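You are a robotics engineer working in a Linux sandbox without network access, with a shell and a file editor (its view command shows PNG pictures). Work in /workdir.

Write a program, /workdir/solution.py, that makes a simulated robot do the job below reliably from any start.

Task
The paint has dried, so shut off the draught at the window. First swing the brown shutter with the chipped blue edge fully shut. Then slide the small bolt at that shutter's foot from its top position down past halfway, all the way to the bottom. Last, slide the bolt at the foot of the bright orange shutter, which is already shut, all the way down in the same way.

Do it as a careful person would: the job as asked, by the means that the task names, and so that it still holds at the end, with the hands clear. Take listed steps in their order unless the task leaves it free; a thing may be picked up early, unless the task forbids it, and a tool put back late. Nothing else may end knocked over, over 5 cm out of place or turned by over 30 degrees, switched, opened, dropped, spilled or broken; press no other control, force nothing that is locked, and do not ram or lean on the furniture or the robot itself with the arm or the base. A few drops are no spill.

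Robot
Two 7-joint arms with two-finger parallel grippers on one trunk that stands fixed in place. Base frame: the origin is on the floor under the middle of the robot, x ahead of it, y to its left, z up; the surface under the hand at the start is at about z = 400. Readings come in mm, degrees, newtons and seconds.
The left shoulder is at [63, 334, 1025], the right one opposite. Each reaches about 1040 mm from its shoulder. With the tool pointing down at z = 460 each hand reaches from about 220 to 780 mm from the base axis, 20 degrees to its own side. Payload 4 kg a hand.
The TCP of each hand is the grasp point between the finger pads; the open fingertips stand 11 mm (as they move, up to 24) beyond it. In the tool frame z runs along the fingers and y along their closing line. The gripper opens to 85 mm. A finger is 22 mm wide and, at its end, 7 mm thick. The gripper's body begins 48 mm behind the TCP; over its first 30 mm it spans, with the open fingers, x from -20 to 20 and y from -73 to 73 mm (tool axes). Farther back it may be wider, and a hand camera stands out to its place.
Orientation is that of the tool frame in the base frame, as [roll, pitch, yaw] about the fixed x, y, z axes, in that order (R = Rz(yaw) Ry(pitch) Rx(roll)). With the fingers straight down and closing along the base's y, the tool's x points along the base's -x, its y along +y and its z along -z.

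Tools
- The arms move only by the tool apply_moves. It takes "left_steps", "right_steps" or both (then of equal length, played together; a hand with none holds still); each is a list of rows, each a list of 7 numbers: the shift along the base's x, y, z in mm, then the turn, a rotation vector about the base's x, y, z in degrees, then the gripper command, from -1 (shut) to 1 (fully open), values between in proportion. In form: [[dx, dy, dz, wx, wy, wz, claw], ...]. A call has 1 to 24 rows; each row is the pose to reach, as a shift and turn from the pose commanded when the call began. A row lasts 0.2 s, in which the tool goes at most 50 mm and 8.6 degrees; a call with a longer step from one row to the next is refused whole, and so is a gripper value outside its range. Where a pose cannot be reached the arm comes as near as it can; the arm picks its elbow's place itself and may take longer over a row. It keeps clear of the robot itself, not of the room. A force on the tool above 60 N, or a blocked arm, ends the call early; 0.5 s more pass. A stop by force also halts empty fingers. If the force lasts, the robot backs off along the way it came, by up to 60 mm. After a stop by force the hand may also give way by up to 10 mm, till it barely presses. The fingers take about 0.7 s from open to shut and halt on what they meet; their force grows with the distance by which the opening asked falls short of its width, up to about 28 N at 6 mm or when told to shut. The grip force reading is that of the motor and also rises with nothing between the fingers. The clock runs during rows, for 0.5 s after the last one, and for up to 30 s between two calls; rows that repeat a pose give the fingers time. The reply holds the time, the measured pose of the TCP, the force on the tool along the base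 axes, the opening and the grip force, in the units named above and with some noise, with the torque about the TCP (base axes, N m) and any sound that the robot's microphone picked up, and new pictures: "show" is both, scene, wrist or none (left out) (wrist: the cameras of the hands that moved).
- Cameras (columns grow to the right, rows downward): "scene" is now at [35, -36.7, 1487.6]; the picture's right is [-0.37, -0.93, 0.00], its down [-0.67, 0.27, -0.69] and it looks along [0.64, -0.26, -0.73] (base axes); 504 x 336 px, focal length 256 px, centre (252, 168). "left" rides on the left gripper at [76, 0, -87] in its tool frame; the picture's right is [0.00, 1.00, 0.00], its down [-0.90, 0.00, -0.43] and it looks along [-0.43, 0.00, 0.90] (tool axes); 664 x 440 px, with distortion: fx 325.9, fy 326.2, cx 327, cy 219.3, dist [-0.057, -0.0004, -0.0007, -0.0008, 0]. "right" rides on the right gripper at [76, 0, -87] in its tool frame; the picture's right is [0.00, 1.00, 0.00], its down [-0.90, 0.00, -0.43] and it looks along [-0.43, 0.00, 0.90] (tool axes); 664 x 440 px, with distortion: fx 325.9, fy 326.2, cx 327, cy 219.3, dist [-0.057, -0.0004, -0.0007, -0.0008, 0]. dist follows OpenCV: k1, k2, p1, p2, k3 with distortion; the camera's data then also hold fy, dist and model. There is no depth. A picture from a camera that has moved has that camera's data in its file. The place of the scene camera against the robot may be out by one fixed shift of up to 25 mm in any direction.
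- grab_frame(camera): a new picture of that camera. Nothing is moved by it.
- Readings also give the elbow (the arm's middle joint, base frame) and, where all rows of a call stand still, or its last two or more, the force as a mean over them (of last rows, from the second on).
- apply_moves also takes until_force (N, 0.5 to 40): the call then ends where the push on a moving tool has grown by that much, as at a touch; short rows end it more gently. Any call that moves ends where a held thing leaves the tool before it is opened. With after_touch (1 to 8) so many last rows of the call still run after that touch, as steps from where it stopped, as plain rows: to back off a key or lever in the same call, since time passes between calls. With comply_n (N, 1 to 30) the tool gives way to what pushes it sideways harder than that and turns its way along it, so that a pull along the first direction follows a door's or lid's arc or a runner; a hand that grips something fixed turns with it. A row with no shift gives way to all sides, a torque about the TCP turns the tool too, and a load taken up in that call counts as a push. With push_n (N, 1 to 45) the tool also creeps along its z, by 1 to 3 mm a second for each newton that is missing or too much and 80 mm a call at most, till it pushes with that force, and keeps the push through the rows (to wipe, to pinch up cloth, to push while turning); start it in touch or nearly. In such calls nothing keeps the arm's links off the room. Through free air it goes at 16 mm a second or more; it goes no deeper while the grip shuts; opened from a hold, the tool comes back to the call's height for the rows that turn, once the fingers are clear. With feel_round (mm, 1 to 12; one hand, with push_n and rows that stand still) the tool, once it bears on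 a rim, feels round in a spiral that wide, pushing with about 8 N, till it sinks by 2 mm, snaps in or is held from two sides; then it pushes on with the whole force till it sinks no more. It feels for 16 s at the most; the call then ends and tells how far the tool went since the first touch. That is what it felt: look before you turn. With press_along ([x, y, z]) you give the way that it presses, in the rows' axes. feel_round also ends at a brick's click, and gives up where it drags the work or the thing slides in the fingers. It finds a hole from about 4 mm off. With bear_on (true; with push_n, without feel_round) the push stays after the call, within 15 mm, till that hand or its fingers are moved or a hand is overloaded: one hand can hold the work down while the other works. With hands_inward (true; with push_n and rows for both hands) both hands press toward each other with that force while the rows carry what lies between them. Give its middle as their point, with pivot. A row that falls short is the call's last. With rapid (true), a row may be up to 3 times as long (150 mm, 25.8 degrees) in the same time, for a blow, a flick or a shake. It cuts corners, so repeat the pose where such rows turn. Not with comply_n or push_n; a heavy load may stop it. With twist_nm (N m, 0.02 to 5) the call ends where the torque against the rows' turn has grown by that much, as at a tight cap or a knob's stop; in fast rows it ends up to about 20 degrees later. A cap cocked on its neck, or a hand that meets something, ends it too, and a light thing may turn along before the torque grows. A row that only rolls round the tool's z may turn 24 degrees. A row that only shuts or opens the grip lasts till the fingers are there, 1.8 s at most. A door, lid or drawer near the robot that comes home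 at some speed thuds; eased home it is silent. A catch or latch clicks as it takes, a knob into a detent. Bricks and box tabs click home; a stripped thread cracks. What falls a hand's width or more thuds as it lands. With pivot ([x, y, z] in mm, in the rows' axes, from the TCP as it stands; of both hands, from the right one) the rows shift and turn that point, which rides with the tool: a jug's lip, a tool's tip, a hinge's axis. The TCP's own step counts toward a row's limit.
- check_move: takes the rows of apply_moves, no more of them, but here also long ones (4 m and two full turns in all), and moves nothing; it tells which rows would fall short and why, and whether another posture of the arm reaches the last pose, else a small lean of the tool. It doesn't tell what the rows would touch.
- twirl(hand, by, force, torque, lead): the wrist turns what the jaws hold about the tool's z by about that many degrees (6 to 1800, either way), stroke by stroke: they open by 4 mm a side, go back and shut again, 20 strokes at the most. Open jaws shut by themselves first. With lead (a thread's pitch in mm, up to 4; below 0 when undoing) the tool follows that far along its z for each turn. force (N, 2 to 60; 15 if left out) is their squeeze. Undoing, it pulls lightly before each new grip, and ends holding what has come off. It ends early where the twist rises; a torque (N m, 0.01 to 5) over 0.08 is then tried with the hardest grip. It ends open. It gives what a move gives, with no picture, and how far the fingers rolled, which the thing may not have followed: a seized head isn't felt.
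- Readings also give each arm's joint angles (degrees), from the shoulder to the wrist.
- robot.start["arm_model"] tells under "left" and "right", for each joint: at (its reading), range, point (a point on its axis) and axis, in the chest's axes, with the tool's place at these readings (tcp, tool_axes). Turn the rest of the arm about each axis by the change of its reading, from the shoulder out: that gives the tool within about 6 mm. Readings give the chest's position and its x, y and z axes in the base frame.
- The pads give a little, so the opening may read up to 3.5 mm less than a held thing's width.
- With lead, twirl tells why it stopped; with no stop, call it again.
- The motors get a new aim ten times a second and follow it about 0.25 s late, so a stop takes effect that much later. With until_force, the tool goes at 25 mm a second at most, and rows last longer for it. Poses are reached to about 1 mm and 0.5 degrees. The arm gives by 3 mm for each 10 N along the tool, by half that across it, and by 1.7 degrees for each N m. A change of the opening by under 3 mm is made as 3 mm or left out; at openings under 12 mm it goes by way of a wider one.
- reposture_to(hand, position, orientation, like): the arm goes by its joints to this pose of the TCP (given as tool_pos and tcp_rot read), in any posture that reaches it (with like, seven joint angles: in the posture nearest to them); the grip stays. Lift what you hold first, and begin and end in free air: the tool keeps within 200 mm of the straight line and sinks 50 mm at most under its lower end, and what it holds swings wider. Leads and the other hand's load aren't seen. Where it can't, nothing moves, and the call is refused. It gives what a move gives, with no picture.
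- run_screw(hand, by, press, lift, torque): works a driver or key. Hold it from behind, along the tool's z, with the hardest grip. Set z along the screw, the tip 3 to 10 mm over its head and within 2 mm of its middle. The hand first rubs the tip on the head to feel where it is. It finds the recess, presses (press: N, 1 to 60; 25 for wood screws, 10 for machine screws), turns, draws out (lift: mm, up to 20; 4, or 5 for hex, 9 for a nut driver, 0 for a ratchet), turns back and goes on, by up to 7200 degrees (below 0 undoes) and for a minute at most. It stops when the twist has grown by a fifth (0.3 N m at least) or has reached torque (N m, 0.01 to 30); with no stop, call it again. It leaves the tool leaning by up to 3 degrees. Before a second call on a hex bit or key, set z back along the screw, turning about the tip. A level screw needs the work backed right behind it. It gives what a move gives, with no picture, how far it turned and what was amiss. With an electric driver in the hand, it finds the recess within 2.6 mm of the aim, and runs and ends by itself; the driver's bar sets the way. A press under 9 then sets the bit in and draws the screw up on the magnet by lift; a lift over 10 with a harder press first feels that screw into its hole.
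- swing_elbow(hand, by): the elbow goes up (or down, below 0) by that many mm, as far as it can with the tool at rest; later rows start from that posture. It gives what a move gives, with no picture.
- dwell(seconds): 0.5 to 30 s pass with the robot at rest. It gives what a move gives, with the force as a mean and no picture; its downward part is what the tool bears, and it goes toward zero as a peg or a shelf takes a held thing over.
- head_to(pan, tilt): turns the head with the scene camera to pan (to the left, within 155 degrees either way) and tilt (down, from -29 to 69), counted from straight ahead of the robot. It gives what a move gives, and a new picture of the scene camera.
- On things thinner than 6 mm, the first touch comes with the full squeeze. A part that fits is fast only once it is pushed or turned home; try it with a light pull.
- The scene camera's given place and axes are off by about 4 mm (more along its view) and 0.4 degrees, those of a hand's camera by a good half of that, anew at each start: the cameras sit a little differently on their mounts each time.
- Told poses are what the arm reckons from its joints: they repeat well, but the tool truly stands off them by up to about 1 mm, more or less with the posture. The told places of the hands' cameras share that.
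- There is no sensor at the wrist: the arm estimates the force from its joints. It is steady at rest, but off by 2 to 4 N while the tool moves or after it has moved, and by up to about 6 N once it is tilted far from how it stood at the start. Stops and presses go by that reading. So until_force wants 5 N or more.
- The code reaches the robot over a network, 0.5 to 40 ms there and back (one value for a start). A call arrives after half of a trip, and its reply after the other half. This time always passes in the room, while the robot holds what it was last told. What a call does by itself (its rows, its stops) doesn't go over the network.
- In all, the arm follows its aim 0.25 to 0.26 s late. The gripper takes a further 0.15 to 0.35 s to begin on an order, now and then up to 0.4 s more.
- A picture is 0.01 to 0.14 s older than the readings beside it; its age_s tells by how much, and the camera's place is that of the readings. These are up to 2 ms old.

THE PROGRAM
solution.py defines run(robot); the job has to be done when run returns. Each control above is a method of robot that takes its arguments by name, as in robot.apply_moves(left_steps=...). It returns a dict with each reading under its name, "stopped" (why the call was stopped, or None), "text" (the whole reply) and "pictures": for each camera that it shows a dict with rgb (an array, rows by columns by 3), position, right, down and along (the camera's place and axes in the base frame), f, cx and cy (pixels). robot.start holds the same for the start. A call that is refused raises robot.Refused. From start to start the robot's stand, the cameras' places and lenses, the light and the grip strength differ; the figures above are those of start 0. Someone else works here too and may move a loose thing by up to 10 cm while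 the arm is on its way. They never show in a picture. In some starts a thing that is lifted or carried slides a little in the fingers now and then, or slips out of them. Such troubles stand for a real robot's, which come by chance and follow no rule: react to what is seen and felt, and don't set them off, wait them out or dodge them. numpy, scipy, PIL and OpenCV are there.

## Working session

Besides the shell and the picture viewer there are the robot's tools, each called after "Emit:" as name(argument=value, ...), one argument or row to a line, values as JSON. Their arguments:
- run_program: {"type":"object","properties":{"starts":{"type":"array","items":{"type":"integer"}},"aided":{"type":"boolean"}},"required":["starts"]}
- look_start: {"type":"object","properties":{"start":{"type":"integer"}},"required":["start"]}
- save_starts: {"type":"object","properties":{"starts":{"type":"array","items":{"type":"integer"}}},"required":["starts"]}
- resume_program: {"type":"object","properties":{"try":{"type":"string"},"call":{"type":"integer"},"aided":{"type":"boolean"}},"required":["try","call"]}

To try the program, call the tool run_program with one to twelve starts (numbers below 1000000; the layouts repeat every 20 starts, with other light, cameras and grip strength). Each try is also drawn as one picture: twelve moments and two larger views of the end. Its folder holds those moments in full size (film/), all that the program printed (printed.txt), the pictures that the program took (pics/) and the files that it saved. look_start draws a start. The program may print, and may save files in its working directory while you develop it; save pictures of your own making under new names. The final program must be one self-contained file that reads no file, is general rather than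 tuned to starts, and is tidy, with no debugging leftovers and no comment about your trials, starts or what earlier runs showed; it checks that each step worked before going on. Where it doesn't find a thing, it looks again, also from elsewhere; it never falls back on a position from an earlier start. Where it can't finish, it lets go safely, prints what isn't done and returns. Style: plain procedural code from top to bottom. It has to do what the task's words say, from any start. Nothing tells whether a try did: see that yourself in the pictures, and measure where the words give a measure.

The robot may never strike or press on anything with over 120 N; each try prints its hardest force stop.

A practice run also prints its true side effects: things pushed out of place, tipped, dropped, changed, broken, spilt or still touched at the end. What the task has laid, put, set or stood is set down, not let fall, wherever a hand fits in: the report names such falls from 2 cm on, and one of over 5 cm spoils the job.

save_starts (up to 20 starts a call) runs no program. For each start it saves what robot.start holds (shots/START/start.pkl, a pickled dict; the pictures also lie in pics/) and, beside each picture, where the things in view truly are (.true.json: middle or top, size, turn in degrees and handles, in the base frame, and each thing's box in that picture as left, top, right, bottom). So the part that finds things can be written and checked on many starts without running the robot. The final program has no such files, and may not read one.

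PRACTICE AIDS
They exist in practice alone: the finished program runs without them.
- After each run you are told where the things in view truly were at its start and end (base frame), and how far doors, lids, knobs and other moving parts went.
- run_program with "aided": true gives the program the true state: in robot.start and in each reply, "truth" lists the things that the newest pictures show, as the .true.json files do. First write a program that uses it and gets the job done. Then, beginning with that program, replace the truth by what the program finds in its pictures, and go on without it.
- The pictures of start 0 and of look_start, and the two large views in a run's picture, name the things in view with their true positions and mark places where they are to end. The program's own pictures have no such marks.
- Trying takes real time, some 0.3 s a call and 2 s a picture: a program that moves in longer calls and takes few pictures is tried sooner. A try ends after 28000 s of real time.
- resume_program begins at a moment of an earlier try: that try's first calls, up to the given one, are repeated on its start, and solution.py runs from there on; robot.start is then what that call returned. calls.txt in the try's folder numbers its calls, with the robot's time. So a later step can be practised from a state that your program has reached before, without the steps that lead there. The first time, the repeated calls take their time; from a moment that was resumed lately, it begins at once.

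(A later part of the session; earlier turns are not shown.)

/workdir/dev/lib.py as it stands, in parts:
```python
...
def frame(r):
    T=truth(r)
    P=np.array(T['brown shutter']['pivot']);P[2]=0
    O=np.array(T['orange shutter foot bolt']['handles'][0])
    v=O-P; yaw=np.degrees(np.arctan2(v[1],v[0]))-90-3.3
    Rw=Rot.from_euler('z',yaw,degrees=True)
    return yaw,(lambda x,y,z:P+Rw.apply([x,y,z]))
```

```bash
cd /workdir; cut -c1-190 runs/004_start0/printed.txt | sed "s/, ('bristltles', 0.2)//" | head -100; python3 -c "
import pickle,numpy as np,cv2,glob
P=pickle.load(open('runs/004_start0/pics.pkl','rb'))
ims=[p['rgb'][::-1,::-1,::-1] for p in P if p['cam']!='scene']
print(len(ims))
cv2.imwrite('m0.png',np.vstack([np.hstack(ims[0:2]),np.hstack(ims[2:4]),np.hstack(ims[4:6])]))
cv2.imwrite('m1.png',np.vstack([np.hstack(ims[6:8]),np.hstack(ims[8:10]),np.hstack(ims[10:12])]))
"
```

```text
right to [ 519.9 -297.   950. ] at [ 519.9 -297.1  949.7] rot err 0.2 F [0.8, -1.2, -0.3] J [137.7, -16.5, 122.6, 129.2, 75.5, 22.3, 99.3] elb [155.0, -396.1, 1430.0] None
right to [ 685.8 -307.9  869.7] at [ 685.6 -308.   869.1] rot err 0.2 F [0.8, -0.7, -0.3] J [152.9, -44.3, 135.2, 105.1, 90.6, 30.6, 98.3] elb [326.0, -448.2, 1329.0] None
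 tip [-109.8  280.5  851.2] F [2.3 1.3 0.5] None [('brown tter', 14.3), ('brown bolt', 0.0), ('orangebolt', 0.0)] []
 tip [-105.9  280.1  849.6] F [-0.2 -1.5  1.1] None [('brown tter', 14.3), ('brown bolt', 0.0), ('orangebolt', 0.0)] []
 tip [-101.9  279.4  850.3] F [1.5 0.2 0.8] None [('brown tter', 14.3), ('brown bolt', 0.0), ('orangebolt', 0.0)] []
 tip [-98.1 280.3 850.3] F [ 0.3 -0.6  0.6] None [('brown tter', 14.3), ('brown bolt', 0.0), ('orangebolt', 0.0)] []
 tip [-94.1 280.1 849.6] F [ 0.8 -1.1  0.3] None [('brown tter', 14.3), ('brown bolt', 0.0), ('orangebolt', 0.0)] []
 tip [-89.9 280.3 850.2] F [ 0.9 -0.   0. ] None [('brown tter', 14.3), ('brown bolt', 0.0), ('orangebolt', 0.0)] []
 tip [-86.8 279.6 849.3] F [ 1.  -0.3 -0.8] None [('brown tter', 14.3), ('brown bolt', 0.0), ('orangebolt', 0.0)] []
 tip [-81.2 280.2 850.6] F [ 0.9 -1.2 -1.2] None [('brown tter', 13.0), ('brown bolt', 0.0), ('orangebolt', 0.0)] []
 tip [-78.3 280.  850.8] F [-0.9 -1.5  0.8] None [('brown tter', 12.7), ('brown bolt', 0.0), ('orangebolt', 0.0)] []
 tip [-73.9 280.1 849.5] F [ 1.5 -0.1 -0.8] None [('brown tter', 11.8), ('brown bolt', 0.0), ('orangebolt', 0.0)] []
 tip [-70.5 280.  849.2] F [-0.1  0.4  0.2] None [('brown tter', 11.2), ('brown bolt', 0.0), ('orangebolt', 0.0)] []
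 tip [-65.  279.5 851.2] F [ 0.2 -0.6  0.2] None [('brown tter', 10.0), ('brown bolt', 0.0), ('orangebolt', 0.0)] []
 tip [-62.2 279.8 849.8] F [-1.4 -0.5  0.7] None [('brown tter', 9.6), ('brown bolt', 0.0), ('orangebolt', 0.0)] []
 tip [-57.8 280.5 849.5] F [ 0.1 -1.7  1.8] None [('brown tter', 8.6), ('brown bolt', 0.0), ('orangebolt', 0.0)] []
 tip [-54.2 279.7 850. ] F [-1.4 -0.7 -0.1] None [('brown tter', 8.0), ('brown bolt', 0.0), ('orangebolt', 0.0)] []
 tip [-49.9 280.5 850. ] F [ 0.  -2.2  0.7] None [('brown tter', 7.0), ('brown bolt', 0.0), ('orangebolt', 0.0)] []
 tip [-46.2 279.4 850.2] F [-0.5 -0.5  1.2] None [('brown tter', 6.4), ('brown bolt', 0.0), ('orangebolt', 0.0)] []
 tip [-41.6 280.2 850.1] F [-0.6 -0.6 -0.3] None [('brown tter', 5.5), ('brown bolt', 0.0), ('orangebolt', 0.0)] []
 tip [-38.2 280.2 849.2] F [-0.7  0.3  1. ] None [('brown tter', 4.8), ('brown bolt', 0.0), ('orangebolt', 0.0)] []
 tip [-34.  279.6 850.7] F [ 1.4 -1.3  0.4] None [('brown tter', 3.9), ('brown bolt', 0.0), ('orangebolt', 0.0)] []
 tip [-30.2 280.2 849.5] F [-0.4 -0.4  1. ] None [('brown tter', 3.2), ('brown bolt', 0.0), ('orangebolt', 0.0)] []
 tip [-25.5 280.  851.6] F [ 2.1 -3.5 -0.6] None [('brown tter', 2.3), ('brown bolt', 0.0), ('orangebolt', 0.0)] []
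 tip [-22.6 280.3 849.1] F [ 1.3 -1.4  1.6] None [('brown tter', 1.7), ('brown bolt', 0.0), ('orangebolt', 0.0)] []
 tip [-17.8 279.7 850.4] F [ 0.7 -0.3  1.7] None [('brown tter', 0.7), ('brown bolt', 0.0), ('orangebolt', 0.0)] []
 tip [-14.2 279.8 849.1] F [-0.3 -2.2  0.6] None [('brown tter', 0.0), ('brown bolt', 0.0), ('orangebolt', 0.0)] []
 tip [-14.2 279.9 849.2] F [-10.   -3.    2.2] None [('brown tter', -0.0), ('brown bolt', 0.0), ('orangebolt', 0.0)] []
 tip [-14.3 279.9 849.2] F [-28.9  -2.6   7.5] None [('brown tter', -0.0), ('brown bolt', 0.0), ('orangebolt', 0.0)] []
 tip [-14.4 279.9 849.3] F [-51.8  -3.3  11.2] None [('brown tter', -0.0), ('brown bolt', 0.0), ('orangebolt', 0.0)] []
right to [ 700.7 -232.7  869.7] at [ 725.  -234.4  872.5] rot err 2.7 F [2.6, -1.9, 0.8] J [163.1, -48.5, 135.1, 97.5, 92.6, 36.6, 93.0] elb [363.9, -405.1, 1307.0] None
right to [ 761.  -236.6  846.2] at [ 760.9 -235.8  845.2] rot err 0.5 F [1.1, -1.7, 0.7] J [163.6, -55.4, 133.8, 88.0, 86.8, 38.7, 104.4] elb [393.9, -411.0, 1267.9] None
 tip [-49.4 355.6 824.3] F [ 0.7 -0.4  1.5] None [('brown tter', -0.0), ('brown bolt', 0.0), ('orangebolt', 0.0)] []
 tip [-50.  356.5 823.3] F [ 0.8  0.1 -0.3] None [('brown tter', -0.0), ('brown bolt', 0.0), ('orangebolt', 0.0)] []
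 tip [-49.7 355.6 820.2] F [ 1.4 -0.7  0.5] None [('brown tter', -0.0), ('brown bolt', 0.0), ('orangebolt', 0.0)] []
 tip [-49.3 356.3 819.1] F [ 1.1 -1.1 -0.9] None [('brown tter', -0.0), ('brown bolt', 0.0), ('orangebolt', 0.0)] []
 tip [-49.4 355.8 816.6] F [ 1.  -0.9  3. ] None [('brown tter', -0.0), ('brown bolt', 0.1), ('orangebolt', 0.0)] []
 tip [-49.4 355.7 816.4] F [ 0.7 -0.7  4.5] None [('brown tter', -0.0), ('brown bolt', 0.1), ('orangebolt', 0.0)] []
 tip [-49.3 355.9 816.1] F [-0.6 -1.7  7.8] None [('brown tter', -0.0), ('brown bolt', 0.3), ('orangebolt', 0.0)] []
 tip [-49.6 355.8 810.9] F [ 0.2 -2.4  7.9] None [('brown tter', -0.0), ('brown bolt', 5.7), ('orangebolt', 0.0)] []
 tip [-49.6 355.9 808.6] F [-1.5 -2.2  8.2] None [('brown tter', -0.0), ('brown bolt', 8.0), ('orangebolt', 0.0)] []
 tip [-49.5 355.8 805.7] F [-0.6 -1.7  8.1] None [('brown tter', -0.0), ('brown bolt', 10.7), ('orangebolt', 0.0)] []
 tip [-49.5 355.8 805.2] F [-1.2 -2.3  9. ] None [('brown tter', -0.0), ('brown bolt', 11.3), ('orangebolt', 0.0)] []
 tip [-49.5 355.9 802.2] F [-1.5 -1.9  9.9] None [('brown tter', -0.0), ('brown bolt', 14.2), ('orangebolt', 0.0)] []
 tip [-49.6 355.9 800.9] F [-0.  -2.3  8.2] None [('brown tter', -0.0), ('brown bolt', 15.5), ('orangebolt', 0.0)] []
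 tip [-49.6 355.9 799.2] F [ 1.6 -1.1 10.2] None [('brown tter', -0.0), ('brown bolt', 17.3), ('orangebolt', 0.0)] []
 tip [-49.6 355.9 795.6] F [-0.2 -2.3  9. ] None [('brown tter', -0.0), ('brown bolt', 20.6), ('orangebolt', 0.0)] []
 tip [-49.6 355.8 794.2] F [-1.3 -2.8  6.9] None [('brown tter', -0.0), ('brown bolt', 22.0), ('orangebolt', 0.0)] []
 tip [-49.7 356.  793. ] F [-2.2 -1.7  7.8] None [('brown tter', -0.0), ('brown bolt', 23.2), ('orangebolt', 0.0)] []
 tip [-49.6 355.9 791.3] F [-2.5 -3.9 10.7] None [('brown tter', -0.0), ('brown bolt', 25.0), ('orangebolt', 0.0)] []
 tip [-49.5 355.9 791.1] F [-2.4 -4.5 14.5] None [('brown tter', -0.0), ('brown bolt', 25.0), ('orangebolt', 0.0)] []
 tip [-49.5 355.9 791.1] F [-5.5 -5.4 20.6] None [('brown tter', -0.0), ('brown bolt', 25.0), ('orangebolt', 0.0)] []
 tip [-49.4 355.9 791. ] F [-10.3  -5.1  26.8] None [('brown tter', -0.0), ('brown bolt', 25.0), ('orangebolt', 0.0)] []
 tip [-49.4 355.9 790.9] F [-15.9  -6.8  37.1] None [('brown tter', -0.0), ('brown bolt', 25.0), ('orangebolt', 0.0)] []
right to [ 700.7 -232.7  869.7] at [ 699.6 -230.8  841.1] rot err 2.0 F [1.3, 0.4, -0.8] J [163.1, -50.1, 135.1, 99.1, 89.4, 36.9, 95.1] elb [370.9, -407.0, 1298.1] None
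right to [ 511.1 -220.3  969.7] at [ 510.4 -220.3  969.8] rot err 0.3 F [2.7, -1.8, 0.4] J [147.9, -16.7, 116.7, 125.3, 69.5, 33.3, 94.0] elb [166.0, -379.0, 1429.1] None
left to [552.2 195.9 950. ] at [551.3 196.1 949.5] rot err 0.3 F [0.1, -0.3, -0.2] J [29.7, 16.3, 10.8, 119.5, 30.5, 12.7, 135.5] elb [166.0, 275.9, 1427.8] None
left to [728.  184.4 869.7] at [728.3 183.5 871.4] rot err 0.4 F [1.5, 0.7, -0.1] J [15.9, 41.6, 1.1, 91.7, 26.7, 13.3, 144.2] elb [330.0, 259.1, 1340.1] None
left to [788.3 180.5 846.2] at [788.7 181.2 845.5] rot err 0.2 F [0.3, 1.1, -1.0] J [11.9, 50.3, -3.7, 78.3, 27.0, 18.8, 147.3] elb [377.1, 269.0, 1294.0] None
 tip [-50.2 774.1 823.8] F [ 1.3  0.7 -1. ] None [('brown tter', -0.0), ('brown bolt', 25.0), ('orangebolt', 0.0)] []
 tip [-49.3 773.5 822.9] F [ 0.8  0.2 -1.2] None [('brown tter', -0.0), ('brown bolt', 25.0), ('orangebolt', 0.0)] []
 tip [-50.1 774.  820.5] F [-0.1  0.5 -1.3] None [('brown tter', -0.0), ('brown bolt', 25.0), ('orangebolt', 0.0)] []
 tip [-49.1 774.5 818.4] F [ 1.1  0.8 -0.8] None [('brown tter', -0.0), ('brown bolt', 25.0), ('orangebolt', 0.0)] []
 tip [-49.7 773.4 816.5] F [ 1.3  1.5 -0.2] None [('brown tter', -0.0), ('brown bolt', 25.0), ('orangebolt', 0.0)] []
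 tip [-49.2 773.7 816.3] F [ 0.  -0.1  2.3] None [('brown tter', -0.0), ('brown bolt', 25.0), ('orangebolt', 0.0)] []
 tip [-49.4 774.  815.9] F [ 0.2 -1.   5.9] None [('brown tter', -0.0), ('brown bolt', 25.0), ('orangebolt', 0.0)] []
 tip [-49.6 773.9 815.1] F [-2.6 -0.5 10.8] None [('brown tter', -0.0), ('brown bolt', 25.0), ('orangebolt', 0.7)] []
 tip [-49.6 773.7 808.9] F [-4.7 -1.1 11.2] None [('brown tter', -0.0), ('brown bolt', 25.0), ('orangebolt', 7.0)] []
 tip [-49.4 773.8 805.5] F [-4.6  0.5 10.3] None [('brown tter', -0.0), ('brown bolt', 25.0), ('orangebolt', 10.3)] []
 tip [-49.5 773.7 804.7] F [-4.3  0.3 10.7] None [('brown tter', -0.0), ('brown bolt', 25.0), ('orangebolt', 11.2)] []
 tip [-49.7 773.7 802.8] F [-4.9  0.3 10.7] None [('brown tter', -0.0), ('brown bolt', 25.0), ('orangebolt', 13.2)] []
 tip [-49.4 773.8 800. ] F [-4.  -1.3 11. ] None [('brown tter', -0.0), ('brown bolt', 25.0), ('orangebolt', 15.7)] []
 tip [-49.6 773.7 799.1] F [-2.9 -1.3 11.2] None [('brown tter', -0.0), ('brown bolt', 25.0), ('orangebolt', 16.5)] []
 tip [-49.6 774.1 796.8] F [-2.3 -0.7  9.7] None [('brown tter', -0.0), ('brown bolt', 25.0), ('orangebolt', 18.8)] []
 tip [-49.6 773.8 794.7] F [-2.7 -1.3 10.2] None [('brown tter', -0.0), ('brown bolt', 25.0), ('orangebolt', 21.1)] []
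 tip [-49.3 773.7 792.7] F [-2.5 -1.6 10.2] None [('brown tter', -0.0), ('brown bolt', 25.0), ('orangebolt', 23.2)] []
 tip [-49.2 774.  790.5] F [-3.5 -1.6  9.8] None [('brown tter', -0.0), ('brown bolt', 25.0), ('orangebolt', 25.0)] []
 tip [-49.2 774.  790.5] F [-4.3 -1.3 11.8] None [('brown tter', -0.0), ('brown bolt', 25.0), ('orangebolt', 25.0)] []
 tip [-49.2 774.  790.5] F [-5.7 -1.1 15.9] None [('brown tter', -0.0), ('brown bolt', 25.0), ('orangebolt', 25.0)] []
 tip [-49.2 774.  790.4] F [-10.   -0.9  22.6] None [('brown tter', -0.0), ('brown bolt', 25.0), ('orangebolt', 25.0)] []
 tip [-49.1 774.  790.4] F [-13.3   0.3  32.4] None [('brown tter', -0.0), ('brown bolt', 25.0), ('orangebolt', 25.0)] []
 tip [-49.  774.  790.3] F [-20.4   0.8  43.4] None [('brown tter', -0.0), ('brown bolt', 25.0), ('orangebolt', 25.0)] []
left to [728.  184.4 869.7] at [725.3 186.4 831.5] rot err 2.6 F [0.4, 0.1, -2.3] J [15.9, 45.5, 1.3, 90.8, 25.7, 13.2, 145.2] elb [349.9, 252.9, 1320.0] None
left to [538.4 196.8 969.7] at [538.5 197.2 969.2] rot err 0.4 F [1.0, 0.4, 0.4] J [29.7, 12.7, 10.0, 119.7, 26.7, 15.9, 139.6] elb [144.1, 288.1, 1435.0] None
time: 101.0
left_tool_pos: [538.5, 197.2, 969.2]
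left_tcp_rot: [-179.8, 34.7, 176.2]
left_ft_force: [1.0, 0.4, 0.4]
left_moment: [-0.18, 0.13, 0.03]
left_grip_width: 0.0
left_grip_force: 22.8
left_joint angles: [29.7, 12.7, 10.0, 119.7, 26.7, 15.9, 139.6]
left_elbow: [144.1, 288.1, 1435.0]
right_tool_pos: [511.3, -219.9, 969.8]
right_tcp_rot: [179.6, 34.8, 176.3]
right_ft_force: [0.8, -0.5, 1.0]
right_moment: [-0.07, 0.17, -0.36]
right_grip_width: 0.0
right_grip_force: 21.5
right_joint angles: [147.9, -17.0, 116.6, 125.1, 69.3, 33.6, 94.3]
12
```

View /workdir/m0.png

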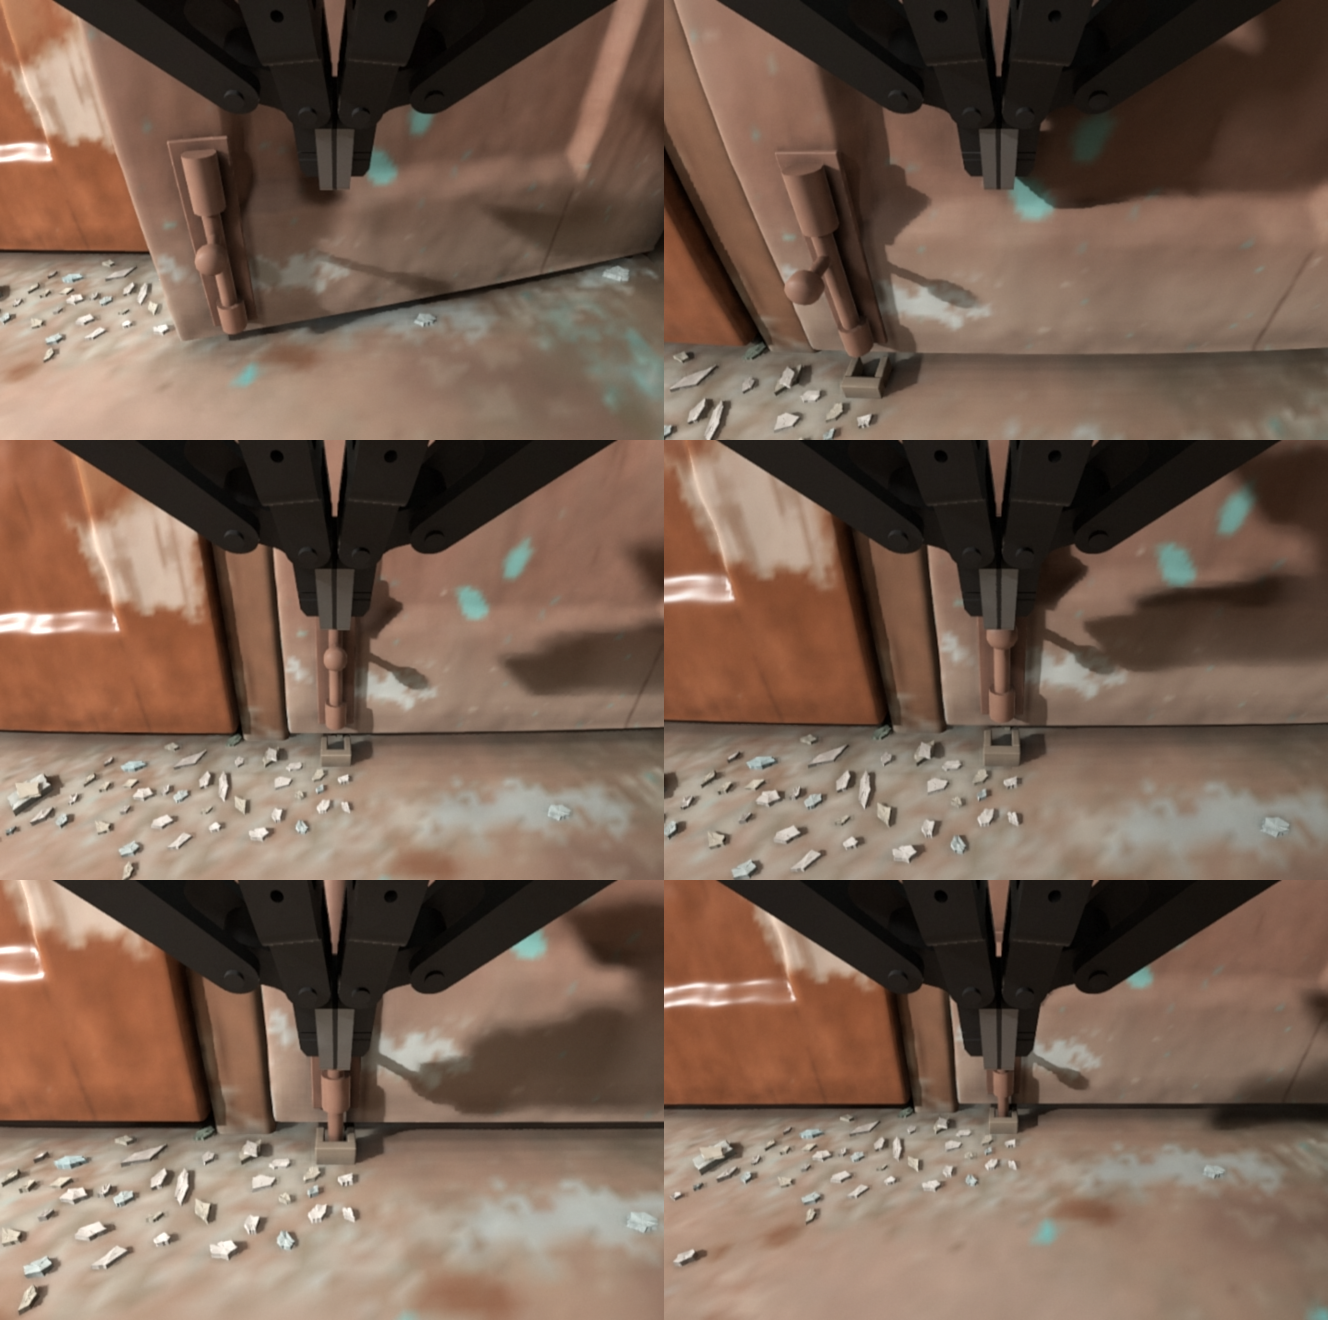

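View /workdir/m1.png

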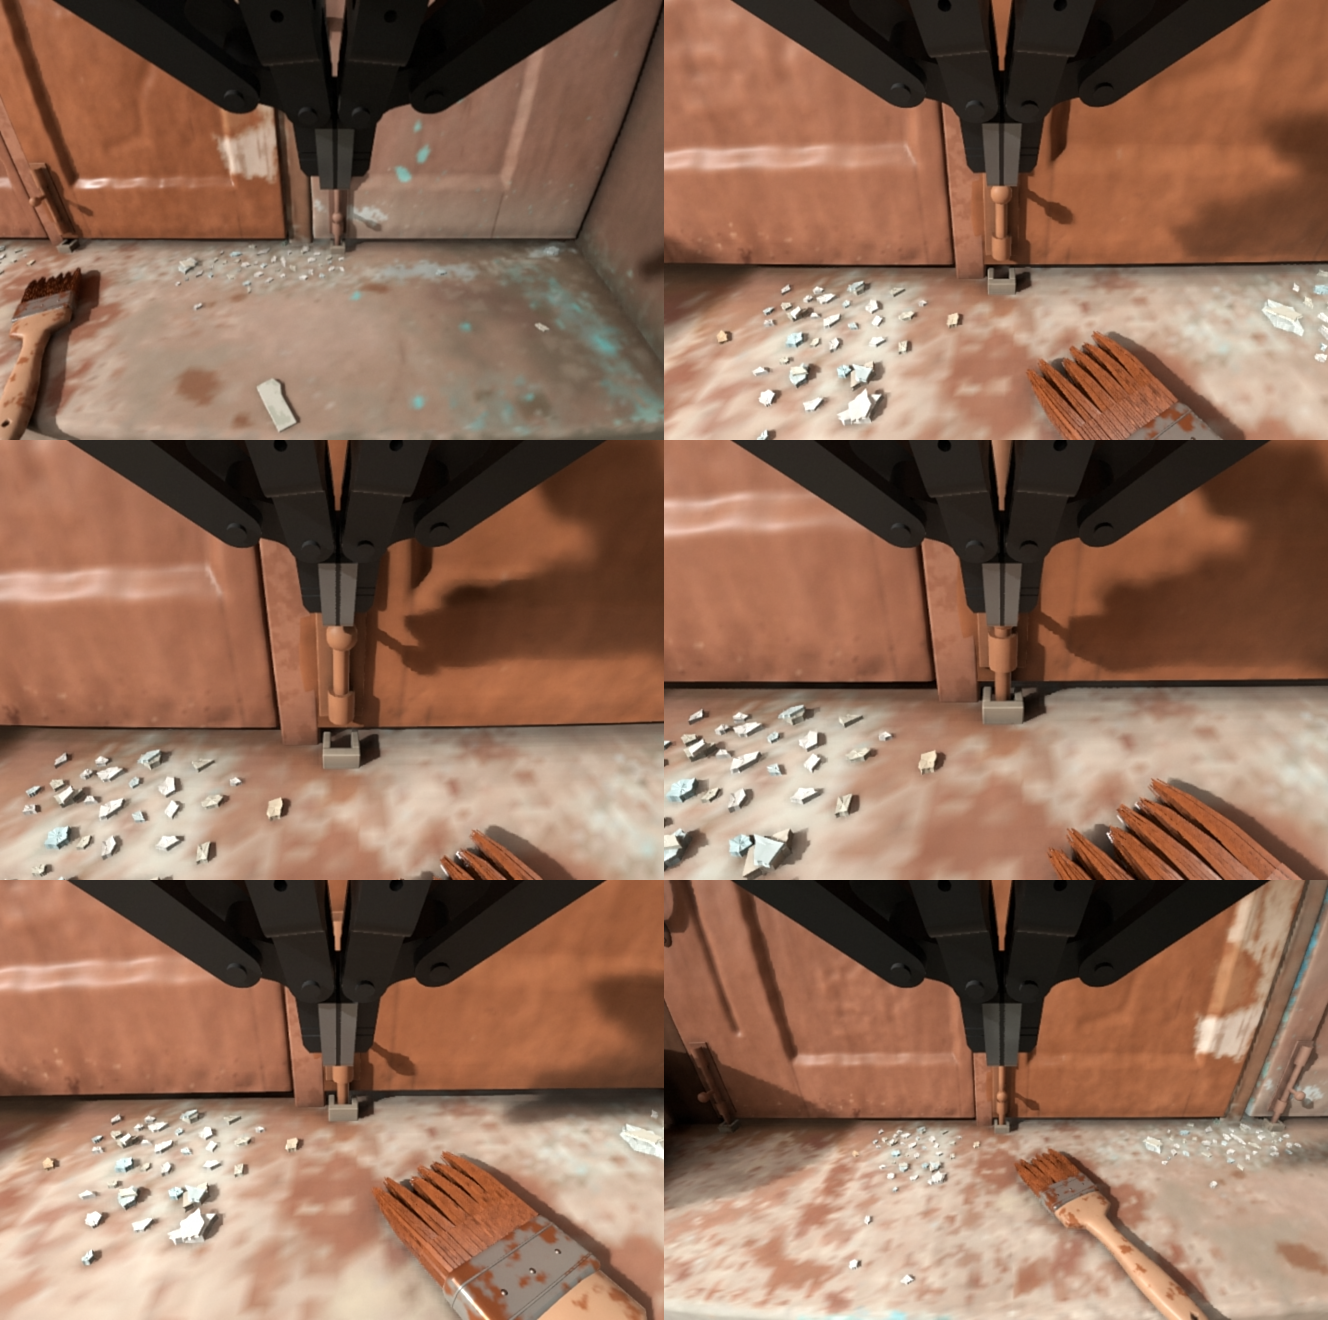

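Emit:
save_starts(
  starts=[20,21,22,23,24,25,26,27,28,29,30,31,32,33,34,35,36,37,38,39],
)

```text
shots/20: start.pkl, pics/000_scene.true.json, pics/000_right.true.json, pics/000_left.true.json
shots/21: start.pkl, pics/000_scene.true.json, pics/000_right.true.json, pics/000_left.true.json
shots/22: start.pkl, pics/000_scene.true.json, pics/000_right.true.json, pics/000_left.true.json
shots/23: start.pkl, pics/000_scene.true.json, pics/000_right.true.json, pics/000_left.true.json
shots/24: start.pkl, pics/000_scene.true.json, pics/000_right.true.json, pics/000_left.true.json
shots/25: start.pkl, pics/000_scene.true.json, pics/000_right.true.json, pics/000_left.true.json
shots/26: start.pkl, pics/000_scene.true.json, pics/000_right.true.json, pics/000_left.true.json
shots/27: start.pkl, pics/000_scene.true.json, pics/000_right.true.json, pics/000_left.true.json
shots/28: start.pkl, pics/000_scene.true.json, pics/000_right.true.json, pics/000_left.true.json
shots/29: start.pkl, pics/000_scene.true.json, pics/000_right.true.json, pics/000_left.true.json
shots/30: start.pkl, pics/000_scene.true.json, pics/000_right.true.json, pics/000_left.true.json
shots/31: start.pkl, pics/000_scene.true.json, pics/000_right.true.json, pics/000_left.true.json
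shots/32: start.pkl, pics/000_scene.true.json, pics/000_right.true.json, pics/000_left.true.json
shots/33: start.pkl, pics/000_scene.true.json, pics/000_right.true.json, pics/000_left.true.json
shots/34: start.pkl, pics/000_scene.true.json, pics/000_right.true.json, pics/000_left.true.json
shots/35: start.pkl, pics/000_scene.true.json, pics/000_right.true.json, pics/000_left.true.json
shots/36: start.pkl, pics/000_scene.true.json, pics/000_right.true.json, pics/000_left.true.json
shots/37: start.pkl, pics/000_scene.true.json, pics/000_right.true.json, pics/000_left.true.json
shots/38: start.pkl, pics/000_scene.true.json, pics/000_right.true.json, pics/000_left.true.json
shots/39: start.pkl, pics/000_scene.true.json, pics/000_right.true.json, pics/000_left.true.json
```

Emit:
save_starts(
  starts=[40,41,42,43,44,45,46,47,48,49,50,51,52,53,54,55,56,57,58,59],
)

```text
shots/40: start.pkl, pics/000_scene.true.json, pics/000_right.true.json, pics/000_left.true.json
shots/41: start.pkl, pics/000_scene.true.json, pics/000_right.true.json, pics/000_left.true.json
shots/42: start.pkl, pics/000_scene.true.json, pics/000_right.true.json, pics/000_left.true.json
shots/43: start.pkl, pics/000_scene.true.json, pics/000_right.true.json, pics/000_left.true.json
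shots/44: start.pkl, pics/000_scene.true.json, pics/000_right.true.json, pics/000_left.true.json
shots/45: start.pkl, pics/000_scene.true.json, pics/000_right.true.json, pics/000_left.true.json
shots/46: start.pkl, pics/000_scene.true.json, pics/000_right.true.json, pics/000_left.true.json
shots/47: start.pkl, pics/000_scene.true.json, pics/000_right.true.json, pics/000_left.true.json
shots/48: start.pkl, pics/000_scene.true.json, pics/000_right.true.json, pics/000_left.true.json
shots/49: start.pkl, pics/000_scene.true.json, pics/000_right.true.json, pics/000_left.true.json
shots/50: start.pkl, pics/000_scene.true.json, pics/000_right.true.json, pics/000_left.true.json
shots/51: start.pkl, pics/000_scene.true.json, pics/000_right.true.json, pics/000_left.true.json
shots/52: start.pkl, pics/000_scene.true.json, pics/000_right.true.json, pics/000_left.true.json
shots/53: start.pkl, pics/000_scene.true.json, pics/000_right.true.json, pics/000_left.true.json
shots/54: start.pkl, pics/000_scene.true.json, pics/000_right.true.json, pics/000_left.true.json
shots/55: start.pkl, pics/000_scene.true.json, pics/000_right.true.json, pics/000_left.true.json
shots/56: start.pkl, pics/000_scene.true.json, pics/000_right.true.json, pics/000_left.true.json
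shots/57: start.pkl, pics/000_scene.true.json, pics/000_right.true.json, pics/000_left.true.json
shots/58: start.pkl, pics/000_scene.true.json, pics/000_right.true.json, pics/000_left.true.json
shots/59: start.pkl, pics/000_scene.true.json, pics/000_right.true.json, pics/000_left.true.json
```

Emit:
save_starts(
  starts=[1000,1001,1002,1003,1004,1005,1006,1007,1008,1009,1010,1011,1012,1013,1014,1015,1016,1017,1018,1019],
)

```text
shots/1000: start.pkl, pics/000_scene.true.json, pics/000_right.true.json, pics/000_left.true.json
shots/1001: start.pkl, pics/000_scene.true.json, pics/000_right.true.json, pics/000_left.true.json
shots/1002: start.pkl, pics/000_scene.true.json, pics/000_right.true.json, pics/000_left.true.json
shots/1003: start.pkl, pics/000_scene.true.json, pics/000_right.true.json, pics/000_left.true.json
shots/1004: start.pkl, pics/000_scene.true.json, pics/000_right.true.json, pics/000_left.true.json
shots/1005: start.pkl, pics/000_scene.true.json, pics/000_right.true.json, pics/000_left.true.json
shots/1006: start.pkl, pics/000_scene.true.json, pics/000_right.true.json, pics/000_left.true.json
shots/1007: start.pkl, pics/000_scene.true.json, pics/000_right.true.json, pics/000_left.true.json
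shots/1008: start.pkl, pics/000_scene.true.json, pics/000_right.true.json, pics/000_left.true.json
shots/1009: start.pkl, pics/000_scene.true.json, pics/000_right.true.json, pics/000_left.true.json
shots/1010: start.pkl, pics/000_scene.true.json, pics/000_right.true.json, pics/000_left.true.json
shots/1011: start.pkl, pics/000_scene.true.json, pics/000_right.true.json, pics/000_left.true.json
shots/1012: start.pkl, pics/000_scene.true.json, pics/000_right.true.json, pics/000_left.true.json
shots/1013: start.pkl, pics/000_scene.true.json, pics/000_right.true.json, pics/000_left.true.json
shots/1014: start.pkl, pics/000_scene.true.json, pics/000_right.true.json, pics/000_left.true.json
shots/1015: start.pkl, pics/000_scene.true.json, pics/000_right.true.json, pics/000_left.true.json
shots/1016: start.pkl, pics/000_scene.true.json, pics/000_right.true.json, pics/000_left.true.json
shots/1017: start.pkl, pics/000_scene.true.json, pics/000_right.true.json, pics/000_left.true.json
shots/1018: start.pkl, pics/000_scene.true.json, pics/000_right.true.json, pics/000_left.true.json
shots/1019: start.pkl, pics/000_scene.true.json, pics/000_right.true.json, pics/000_left.true.json
```

```bash
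cd /workdir; cat > dev/common.py <<'EOF'
import pickle,json,os,numpy as np,cv2
np.set_printoptions(precision=1,suppress=True,linewidth=200)
def starts(): return sorted(int(d) for d in os.listdir('/workdir/shots'))
def load(i): return pickle.load(open(f'/workdir/shots/{i}/start.pkl','rb'))
def true(i):
    d={}
    for c in ['scene','left','right']:
        for t in json.load(open(f'/workdir/shots/{i}/pics/000_{c}.true.json'))['things']: d[t['name']]=t
    return d
def wframe(d):
    P=np.array(d['brown shutter']['pivot']);P[2]=0
    v=np.array(d['orange shutter foot bolt']['handles'][0])-P
    a=np.arctan2(v[1],v[0])-np.pi/2-np.radians(3.3)
    return P,np.array([[np.cos(a),-np.sin(a),0],[np.sin(a),np.cos(a),0],[0,0,1]]),np.degrees(a)
def grid(ims,n):
    ims=list(ims)
    while len(ims)%n: ims.append(np.zeros_like(ims[0]))
    return np.vstack([np.hstack(ims[r:r+n]) for r in range(0,len(ims),n)])
EOF
cat > dev/t1.py <<'EOF'
from common import *
ims=[]
for i in starts():
    s=load(i); d=true(i)
    try: P,R,a=wframe(d)
    except Exception as e: print(i,'no truth',list(d)); continue
    p=s['pictures']
    print(i,'yaw %.1f'%a,'robot',R.T@-P,'L',R.T@(s['left_tool_pos']-P),'R',R.T@(s['right_tool_pos']-P),'open',d['brown shutter']['now'],'mean',[p[c]['rgb'].reshape(-1,3).mean(0).round() for c in('scene','left')],p['left']['f'])
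    im=cv2.resize(p['scene']['rgb'][:,:,::-1],None,fx=.5,fy=.5,interpolation=cv2.INTER_AREA); cv2.putText(im,str(i),(5,18),0,0.6,(0,255,255),2); ims.append(im)
cv2.imwrite('/workdir/m0.png',grid(ims[20:],7))
EOF
cd dev; python3 t1.py
```

```text
0 yaw -3.7 robot [-838.2  542.4    0. ] L [-475.6  641.7 1183.1] R [-451.4  293.9 1183.4] open 14.3 mean [array([90., 75., 64.]), array([129., 114.,  98.])] 325.9
1 yaw -6.1 robot [-796.6  479.9    0. ] L [-451.   629.  1183.7] R [-448.8  -84.3 1183.5] open 14.3 mean [array([98., 79., 65.]), array([119., 101.,  85.])] 325.9
2 yaw 3.4 robot [-797.9  492.8    0. ] L [-435.8  594.7 1183.4] R [-464.2  319.1 1183.5] open 14.3 mean [array([111.,  91.,  78.]), array([98., 86., 75.])] 325.9
3 yaw 6.7 robot [-839.1  508.9    0. ] L [-489.7  649.6 1184. ] R [-575.6  -77.7 1184.1] open 14.3 mean [array([95., 77., 64.]), array([116., 100.,  82.])] 325.9
4 yaw -6.8 robot [-862.8  541.     0. ] L [-503.3  651.3 1183.7] R [-529.7  -39.3 1206.3] open 14.3 mean [array([96., 80., 67.]), array([108.,  94.,  80.])] 325.9
5 yaw 6.5 robot [-815.9  471.4    0. ] L [-466.2  609.9 1183.4] R [-483.8  293.5 1183.8] open 14.3 mean [array([102.,  88.,  75.]), array([101.,  84.,  70.])] 325.9
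6 yaw -6.3 robot [-817.3  511.     0. ] L [-453.3  607.  1183.6] R [-425.2  270.9 1183.1] open 14.3 mean [array([104.,  83.,  69.]), array([122., 112.,  93.])] 325.9
7 yaw -6.9 robot [-825.6  511.2    0. ] L [-464.2  616.4 1183.5] R [-477.9  368.  1183.6] open 14.3 mean [array([99., 79., 63.]), array([111.,  95.,  80.])] 325.9
8 yaw 3.4 robot [-862.5  544.6    0. ] L [-501.2  649.6 1183.1] R [-547.2  339.9 1183.4] open 14.3 mean [array([87., 77., 68.]), array([102.,  91.,  80.])] 325.9
9 yaw 6.5 robot [-792.8  479.9    0. ] L [-447.9  631.1 1227.2] R [-518.2  -96.9 1183.4] open 14.3 mean [array([110.,  88.,  72.]), array([108.,  94.,  81.])] 325.9
10 yaw 1.1 robot [-817.3  497.3    0. ] L [-456.7  605.1 1183.3] R [-517.2  -82.1 1183.4] open 14.3 mean [array([101.,  85.,  72.]), array([112., 101.,  88.])] 325.9
11 yaw 0.8 robot [-850.6  507.6    0. ] L [-489.8  614.1 1183.5] R [-518.1  331.8 1183.4] open 14.3 mean [array([98., 83., 70.]), array([95., 84., 72.])] 325.9
12 yaw 6.1 robot [-795.8  466.6    0. ] L [-449.8  613.7 1183.7] R [-514.9 -105.6 1183.3] open 14.3 mean [array([96., 82., 70.]), array([123., 108.,  93.])] 325.9
13 yaw -0.3 robot [-800.5  523.3    0. ] L [-442.8  639.6 1183.5] R [-501.6  -64.2 1183.8] open 14.3 mean [array([106.,  91.,  77.]), array([115., 100.,  87.])] 325.9
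14 yaw -4.5 robot [-859.4  508.4    0. ] L [-501.7  627.  1183.6] R [-456.1  287.2 1183.7] open 14.3 mean [array([105.,  87.,  74.]), array([125., 109.,  92.])] 325.9
15 yaw 2.4 robot [-831.3  534.3    0. ] L [-468.   634.5 1214.6] R [-489.4  378.  1183.2] open 14.3 mean [array([91., 79., 68.]), array([105.,  91.,  77.])] 325.9
16 yaw -6.3 robot [-864.8  512.7    0. ] L [-520.4  664.6 1183.3] R [-532.4  -61.5 1183.8] open 14.3 mean [array([84., 69., 56.]), array([115., 101.,  85.])] 325.9
17 yaw 50.1 robot [-845.8  522.     0. ] L [-306.5  589.9 1217.3] R [-557.5  280.5 1183.6] open 14.3 mean [array([92., 82., 73.]), array([108.,  87.,  72.])] 325.9
18 yaw 6.3 robot [-842.5  508.1    0. ] L [-497.9  657.8 1233.8] R [-575.5  -78.2 1208.5] open 14.3 mean [array([94., 75., 61.]), array([108., 100.,  89.])] 325.9
19 yaw 5.2 robot [-826.2  502.3    0. ] L [-476.2  640.5 1183.6] R [-550.5  -81.5 1183.5] open 14.3 mean [array([91., 72., 58.]), array([99., 88., 77.])] 325.9
20 yaw -3.7 robot [-838.2  542.4    0. ] L [-475.2  640.8 1184.2] R [-524.6  -45.1 1228.5] open 14.3 mean [array([103.,  87.,  75.]), array([108.,  93.,  77.])] 325.9
21 yaw -6.1 robot [-796.6  479.9    0. ] L [-439.1  596.2 1183.5] R [-379.5  286.1 1183.6] open 14.3 mean [array([113.,  94.,  83.]), array([122., 104.,  88.])] 325.9
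22 yaw 3.4 robot [-797.9  492.8    0. ] L [-458.7  654.9 1220.5] R [-509.7  -87.3 1183.5] open 14.3 mean [array([93., 72., 59.]), array([110.,  96.,  83.])] 325.9
23 yaw 6.7 robot [-839.1  508.9    0. ] L [-478.7  616.5 1183.7] R [-574.8  -77.9 1183.6] open 14.3 mean [array([93., 76., 63.]), array([117.,  98.,  81.])] 325.9
24 yaw -6.8 robot [-862.8  541.     0. ] L [-499.5  640.1 1183.4] R [-471.   300.6 1182.9] open 14.3 mean [array([103.,  86.,  74.]), array([141., 112.,  91.])] 325.9
25 yaw 6.5 robot [-815.9  471.4    0. ] L [-404.9  680.  1183.5] R [-538.4 -102.5 1183.6] open 14.3 mean [array([91., 76., 64.]), array([114.,  95.,  80.])] 325.9
26 yaw -6.3 robot [-817.3  511.     0. ] L [-457.4  620.9 1183.4] R [-495.4  316.3 1222.7] open 14.3 mean [array([92., 73., 59.]), array([123., 101.,  84.])] 325.9
27 yaw -6.9 robot [-825.6  511.2    0. ] L [-462.9  611.6 1183.2] R [-484.   -61.9 1183.6] open 14.3 mean [array([122., 101.,  84.]), array([122., 108.,  93.])] 325.9
28 yaw 3.4 robot [-862.5  544.6    0. ] L [-495.   622.9 1183.7] R [-590.4  -50.9 1183.6] open 14.3 mean [array([99., 79., 65.]), array([119., 103.,  90.])] 325.9
29 yaw 6.5 robot [-792.8  479.9    0. ] L [-372.2  665.2 1184. ] R [-518.3  -98.1 1183.4] open 14.3 mean [array([86., 69., 56.]), array([117., 100.,  85.])] 325.9
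30 yaw 1.1 robot [-817.3  497.3    0. ] L [-461.4  618.9 1184.1] R [-493.4  306.4 1183.6] open 14.3 mean [array([104.,  88.,  76.]), array([121., 103.,  86.])] 325.9
31 yaw 0.8 robot [-850.6  507.6    0. ] L [-489.9  614.6 1183.8] R [-551.   -74.8 1183.3] open 14.3 mean [array([94., 79., 67.]), array([104.,  95.,  85.])] 325.9
32 yaw 6.1 robot [-795.8  466.6    0. ] L [-384.4  671.2 1183.5] R [-515.5 -105.8 1183.5] open 14.3 mean [array([99., 77., 63.]), array([108.,  92.,  78.])] 325.9
33 yaw -0.3 robot [-800.5  523.3    0. ] L [-450.1  661.2 1183.8] R [-501.   -63.7 1218.7] open 14.3 mean [array([88., 73., 60.]), array([108.,  93.,  77.])] 325.9
34 yaw -4.5 robot [-859.4  508.4    0. ] L [-498.8  615.9 1183.7] R [-464.3  272.8 1183.5] open 14.3 mean [array([97., 81., 69.]), array([124., 106.,  86.])] 325.9
35 yaw 2.4 robot [-831.3  534.3    0. ] L [-471.5  643.9 1183.3] R [-492.   372.3 1184.2] open 14.3 mean [array([109.,  91.,  77.]), array([119., 101.,  86.])] 325.9
36 yaw -6.3 robot [-864.8  512.8    0. ] L [-503.9  619.7 1183.5] R [-523.5  -55.9 1183.7] open 14.3 mean [array([97., 81., 67.]), array([109.,  99.,  86.])] 325.9
37 yaw 50.1 robot [-845.8  522.     0. ] L [-303.6  485.1 1183.3] R [-528.5  189.1 1183.1] open 14.3 mean [array([99., 87., 76.]), array([101.,  82.,  68.])] 325.9
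38 yaw 6.3 robot [-842.5  508.1    0. ] L [-488.9  636.6 1183.6] R [-576.   -78.1 1183.8] open 14.3 mean [array([117.,  96.,  79.]), array([111., 100.,  87.])] 325.9
39 yaw 5.2 robot [-826.2  502.3    0. ] L [-465.1  606.9 1206.5] R [-551.4  -81.9 1205.3] open 14.3 mean [array([103.,  85.,  72.]), array([96., 85., 74.])] 325.9
40 yaw -3.7 robot [-838.2  542.4    0. ] L [-473.   631.9 1183.8] R [-444.1  306.3 1183.5] open 14.3 mean [array([101.,  84.,  70.]), array([135., 118., 103.])] 325.9
41 yaw -6.1 robot [-796.6  479.9    0. ] L [-441.1  602.5 1183.7] R [-389.8  264.9 1183.3] open 14.3 mean [array([84., 69., 58.]), array([111.,  99.,  86.])] 325.9
42 yaw 3.4 robot [-797.9  492.8    0. ] L [-462.6  662.8 1214.2] R [-510.   -87.4 1216.6] open 14.3 mean [array([122., 104.,  89.]), array([115., 100.,  85.])] 325.9
43 yaw 6.7 robot [-839.1  508.9    0. ] L [-491.   651.3 1183.6] R [-575.4  -77.8 1183.3] open 14.3 mean [array([98., 82., 70.]), array([98., 88., 78.])] 325.9
44 yaw -6.8 robot [-862.8  541.     0. ] L [-503.9  654.5 1183.6] R [-536.8  -40.2 1183.5] open 14.3 mean [array([95., 77., 63.]), array([120., 107.,  89.])] 325.9
45 yaw 6.5 robot [-815.9  471.4    0. ] L [-410.1  687.8 1183.3] R [-537.9 -103.3 1183.2] open 14.3 mean [array([88., 72., 60.]), array([106.,  93.,  80.])] 325.9
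46 yaw -6.3 robot [-817.3  511.     0. ] L [-470.4  657.  1183.4] R [-478.9  -62.8 1182.3] open 14.3 mean [array([124.,  97.,  79.]), array([121., 108.,  98.])] 325.9
47 yaw -6.9 robot [-825.6  511.2    0. ] L [-473.8  644.3 1182.7] R [-493.3  334.7 1223.8] open 14.3 mean [array([108.,  88.,  74.]), array([128., 112.,  94.])] 325.9
48 yaw 3.4 robot [-862.5  544.6    0. ] L [-497.4  635.5 1183.6] R [-590.4  -50.8 1183.5] open 14.3 mean [array([95., 80., 67.]), array([98., 88., 77.])] 325.9
49 yaw 6.5 robot [-792.8  479.9    0. ] L [-447.5  628.6 1183.9] R [-518.1  -97.  1183.5] open 14.3 mean [array([87., 72., 60.]), array([108.,  94.,  80.])] 325.9
50 yaw 1.1 robot [-817.3  497.3    0. ] L [-466.   631.8 1183.2] R [-488.6  314.7 1183.6] open 14.3 mean [array([86., 72., 62.]), array([111.,  97.,  84.])] 325.9
51 yaw 0.8 robot [-850.6  507.6    0. ] L [-488.9  613.4 1184. ] R [-551.8  -74.6 1183.4] open 14.3 mean [array([84., 70., 59.]), array([123., 114., 102.])] 325.9
52 yaw 6.1 robot [-795.8  466.6    0. ] L [-440.4  589.7 1183.6] R [-458.4  299.7 1183.6] open 14.3 mean [array([105.,  87.,  77.]), array([111.,  99.,  85.])] 325.9
53 yaw -0.3 robot [-800.5  523.3    0. ] L [-456.   674.7 1183.4] R [-501.4  -64.  1183.5] open 14.3 mean [array([89., 69., 56.]), array([114.,  99.,  85.])] 325.9
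54 yaw -4.6 robot [-859.   507.4    0. ] L [-508.4  644.4 1183.7] R [-449.3  297.5 1183.7] open 14.3 mean [array([106.,  89.,  75.]), array([105.,  94.,  80.])] 325.9
55 yaw 2.4 robot [-831.3  534.3    0. ] L [-468.8  635.5 1183.1] R [-551.2  -58.  1183.4] open 14.3 mean [array([95., 80., 69.]), array([109.,  97.,  82.])] 325.9
56 yaw -6.3 robot [-864.8  512.7    0. ] L [-502.7  615.5 1183.4] R [-531.1  338.8 1203.5] open 14.3 mean [array([114.,  95.,  81.]), array([114.,  99.,  84.])] 325.9
57 yaw 50.1 robot [-845.8  522.     0. ] L [-386.3  535.4 1240.3] R [-512.7  207.  1182.7] open 14.3 mean [array([86., 80., 73.]), array([89., 72., 58.])] 325.9
58 yaw 6.3 robot [-842.5  508.1    0. ] L [-478.4  606.  1217.1] R [-510.   332.3 1183.9] open 14.3 mean [array([131., 110.,  95.]), array([122., 104.,  88.])] 325.9
59 yaw 5.2 robot [-826.2  502.3    0. ] L [-409.1  695.8 1183.4] R [-492.5  328.5 1222.6] open 14.3 mean [array([100.,  81.,  67.]), array([125., 105.,  86.])] 325.9
1000 yaw -3.7 robot [-838.2  542.4    0. ] L [-480.4  658.  1183.2] R [-523.7  335.9 1224.9] open 14.3 mean [array([93., 77., 65.]), array([120., 107.,  91.])] 325.9
1001 yaw -6.0 robot [-796.  481.    0.] L [-441.4  607.2 1183.8] R [-466.8  299.6 1233.8] open 14.3 mean [array([100.,  81.,  67.]), array([123., 108.,  92.])] 325.9
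1002 yaw 3.4 robot [-797.9  492.8    0. ] L [-453.4  644.1 1183.5] R [-509.9  -87.  1183.4] open 14.3 mean [array([85., 73., 62.]), array([113.,  98.,  83.])] 325.9
1003 yaw 6.8 robot [-838.5  510.     0. ] L [-489.   648.2 1216.3] R [-517.6  313.4 1205.6] open 14.3 mean [array([98., 83., 71.]), array([104.,  90.,  78.])] 325.9
1004 yaw -6.8 robot [-862.8  541.     0. ] L [-510.5  673.7 1183.5] R [-464.7  311.3 1183.2] open 14.3 mean [array([96., 84., 73.]), array([112., 103.,  89.])] 325.9
1005 yaw 6.5 robot [-815.9  471.4    0. ] L [-471.4  623.4 1231.2] R [-537.9 -102.4 1183.5] open 14.3 mean [array([100.,  80.,  67.]), array([108.,  91.,  75.])] 325.9
1006 yaw -6.3 robot [-817.3  511.     0. ] L [-463.4  638.7 1183.5] R [-411.2  294.8 1183.3] open 14.3 mean [array([109.,  88.,  74.]), array([123., 108.,  94.])] 325.9
1007 yaw -6.9 robot [-825.6  511.2    0. ] L [-468.6  630.3 1183.2] R [-428.7  279.2 1183.2] open 14.3 mean [array([103.,  87.,  73.]), array([114.,  99.,  85.])] 325.9
1008 yaw 3.4 robot [-862.5  544.6    0. ] L [-511.3  679.4 1184.3] R [-590.3  -51.  1183.4] open 14.3 mean [array([90., 76., 65.]), array([99., 90., 77.])] 325.9
1009 yaw 6.5 robot [-792.8  479.9    0. ] L [-377.6  677.1 1183.9] R [-517.6  -97.3 1183.9] open 14.3 mean [array([86., 68., 56.]), array([137., 117.,  98.])] 325.9
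1010 yaw 1.1 robot [-817.3  497.3    0. ] L [-476.6  654.6 1183.7] R [-517.6  -81.5 1206. ] open 14.3 mean [array([95., 78., 65.]), array([110.,  98.,  83.])] 325.9
1011 yaw 0.8 robot [-850.6  507.6    0. ] L [-499.2  641.9 1183.6] R [-520.1  327.3 1218.6] open 14.3 mean [array([87., 75., 63.]), array([102.,  91.,  77.])] 325.9
1012 yaw 6.1 robot [-795.8  466.6    0. ] L [-448.7  610.3 1183.8] R [-461.3  293.8 1183.3] open 14.3 mean [array([106.,  88.,  75.]), array([111.,  98.,  85.])] 325.9
1013 yaw -0.3 robot [-800.5  523.3    0. ] L [-444.2  644.1 1183.7] R [-501.8  -63.6 1183.8] open 14.3 mean [array([118.,  93.,  76.]), array([103.,  92.,  79.])] 325.9
1014 yaw -4.5 robot [-859.4  508.4    0. ] L [-502.4  626.6 1183.9] R [-465.9  271.1 1183.1] open 14.3 mean [array([108.,  92.,  78.]), array([116., 104.,  90.])] 325.9
1015 yaw 2.4 robot [-831.3  534.3    0. ] L [-463.5  617.1 1183.3] R [-551.3  -57.9 1209.7] open 14.3 mean [array([98., 81., 67.]), array([111.,  95.,  78.])] 325.9
1016 yaw -6.3 robot [-864.8  512.8    0. ] L [-510.3  639.3 1183.2] R [-452.1  308.6 1183.2] open 14.3 mean [array([102.,  88.,  74.]), array([111.,  99.,  84.])] 325.9
1017 yaw 50.1 robot [-845.8  522.     0. ] L [-305.1  574.5 1216.2] R [-531.2  186.3 1183.4] open 14.3 mean [array([116.,  98.,  84.]), array([129.,  91.,  74.])] 325.9
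1018 yaw 6.3 robot [-842.5  508.1    0. ] L [-483.7  620.8 1183.6] R [-575.6  -77.8 1212.5] open 14.3 mean [array([95., 78., 64.]), array([91., 78., 66.])] 325.9
1019 yaw 5.2 robot [-826.2  502.3    0. ] L [-479.6  648.7 1213. ] R [-551.1  -81.9 1183.4] open 14.3 mean [array([89., 75., 63.]), array([112., 102.,  90.])] 325.9
```

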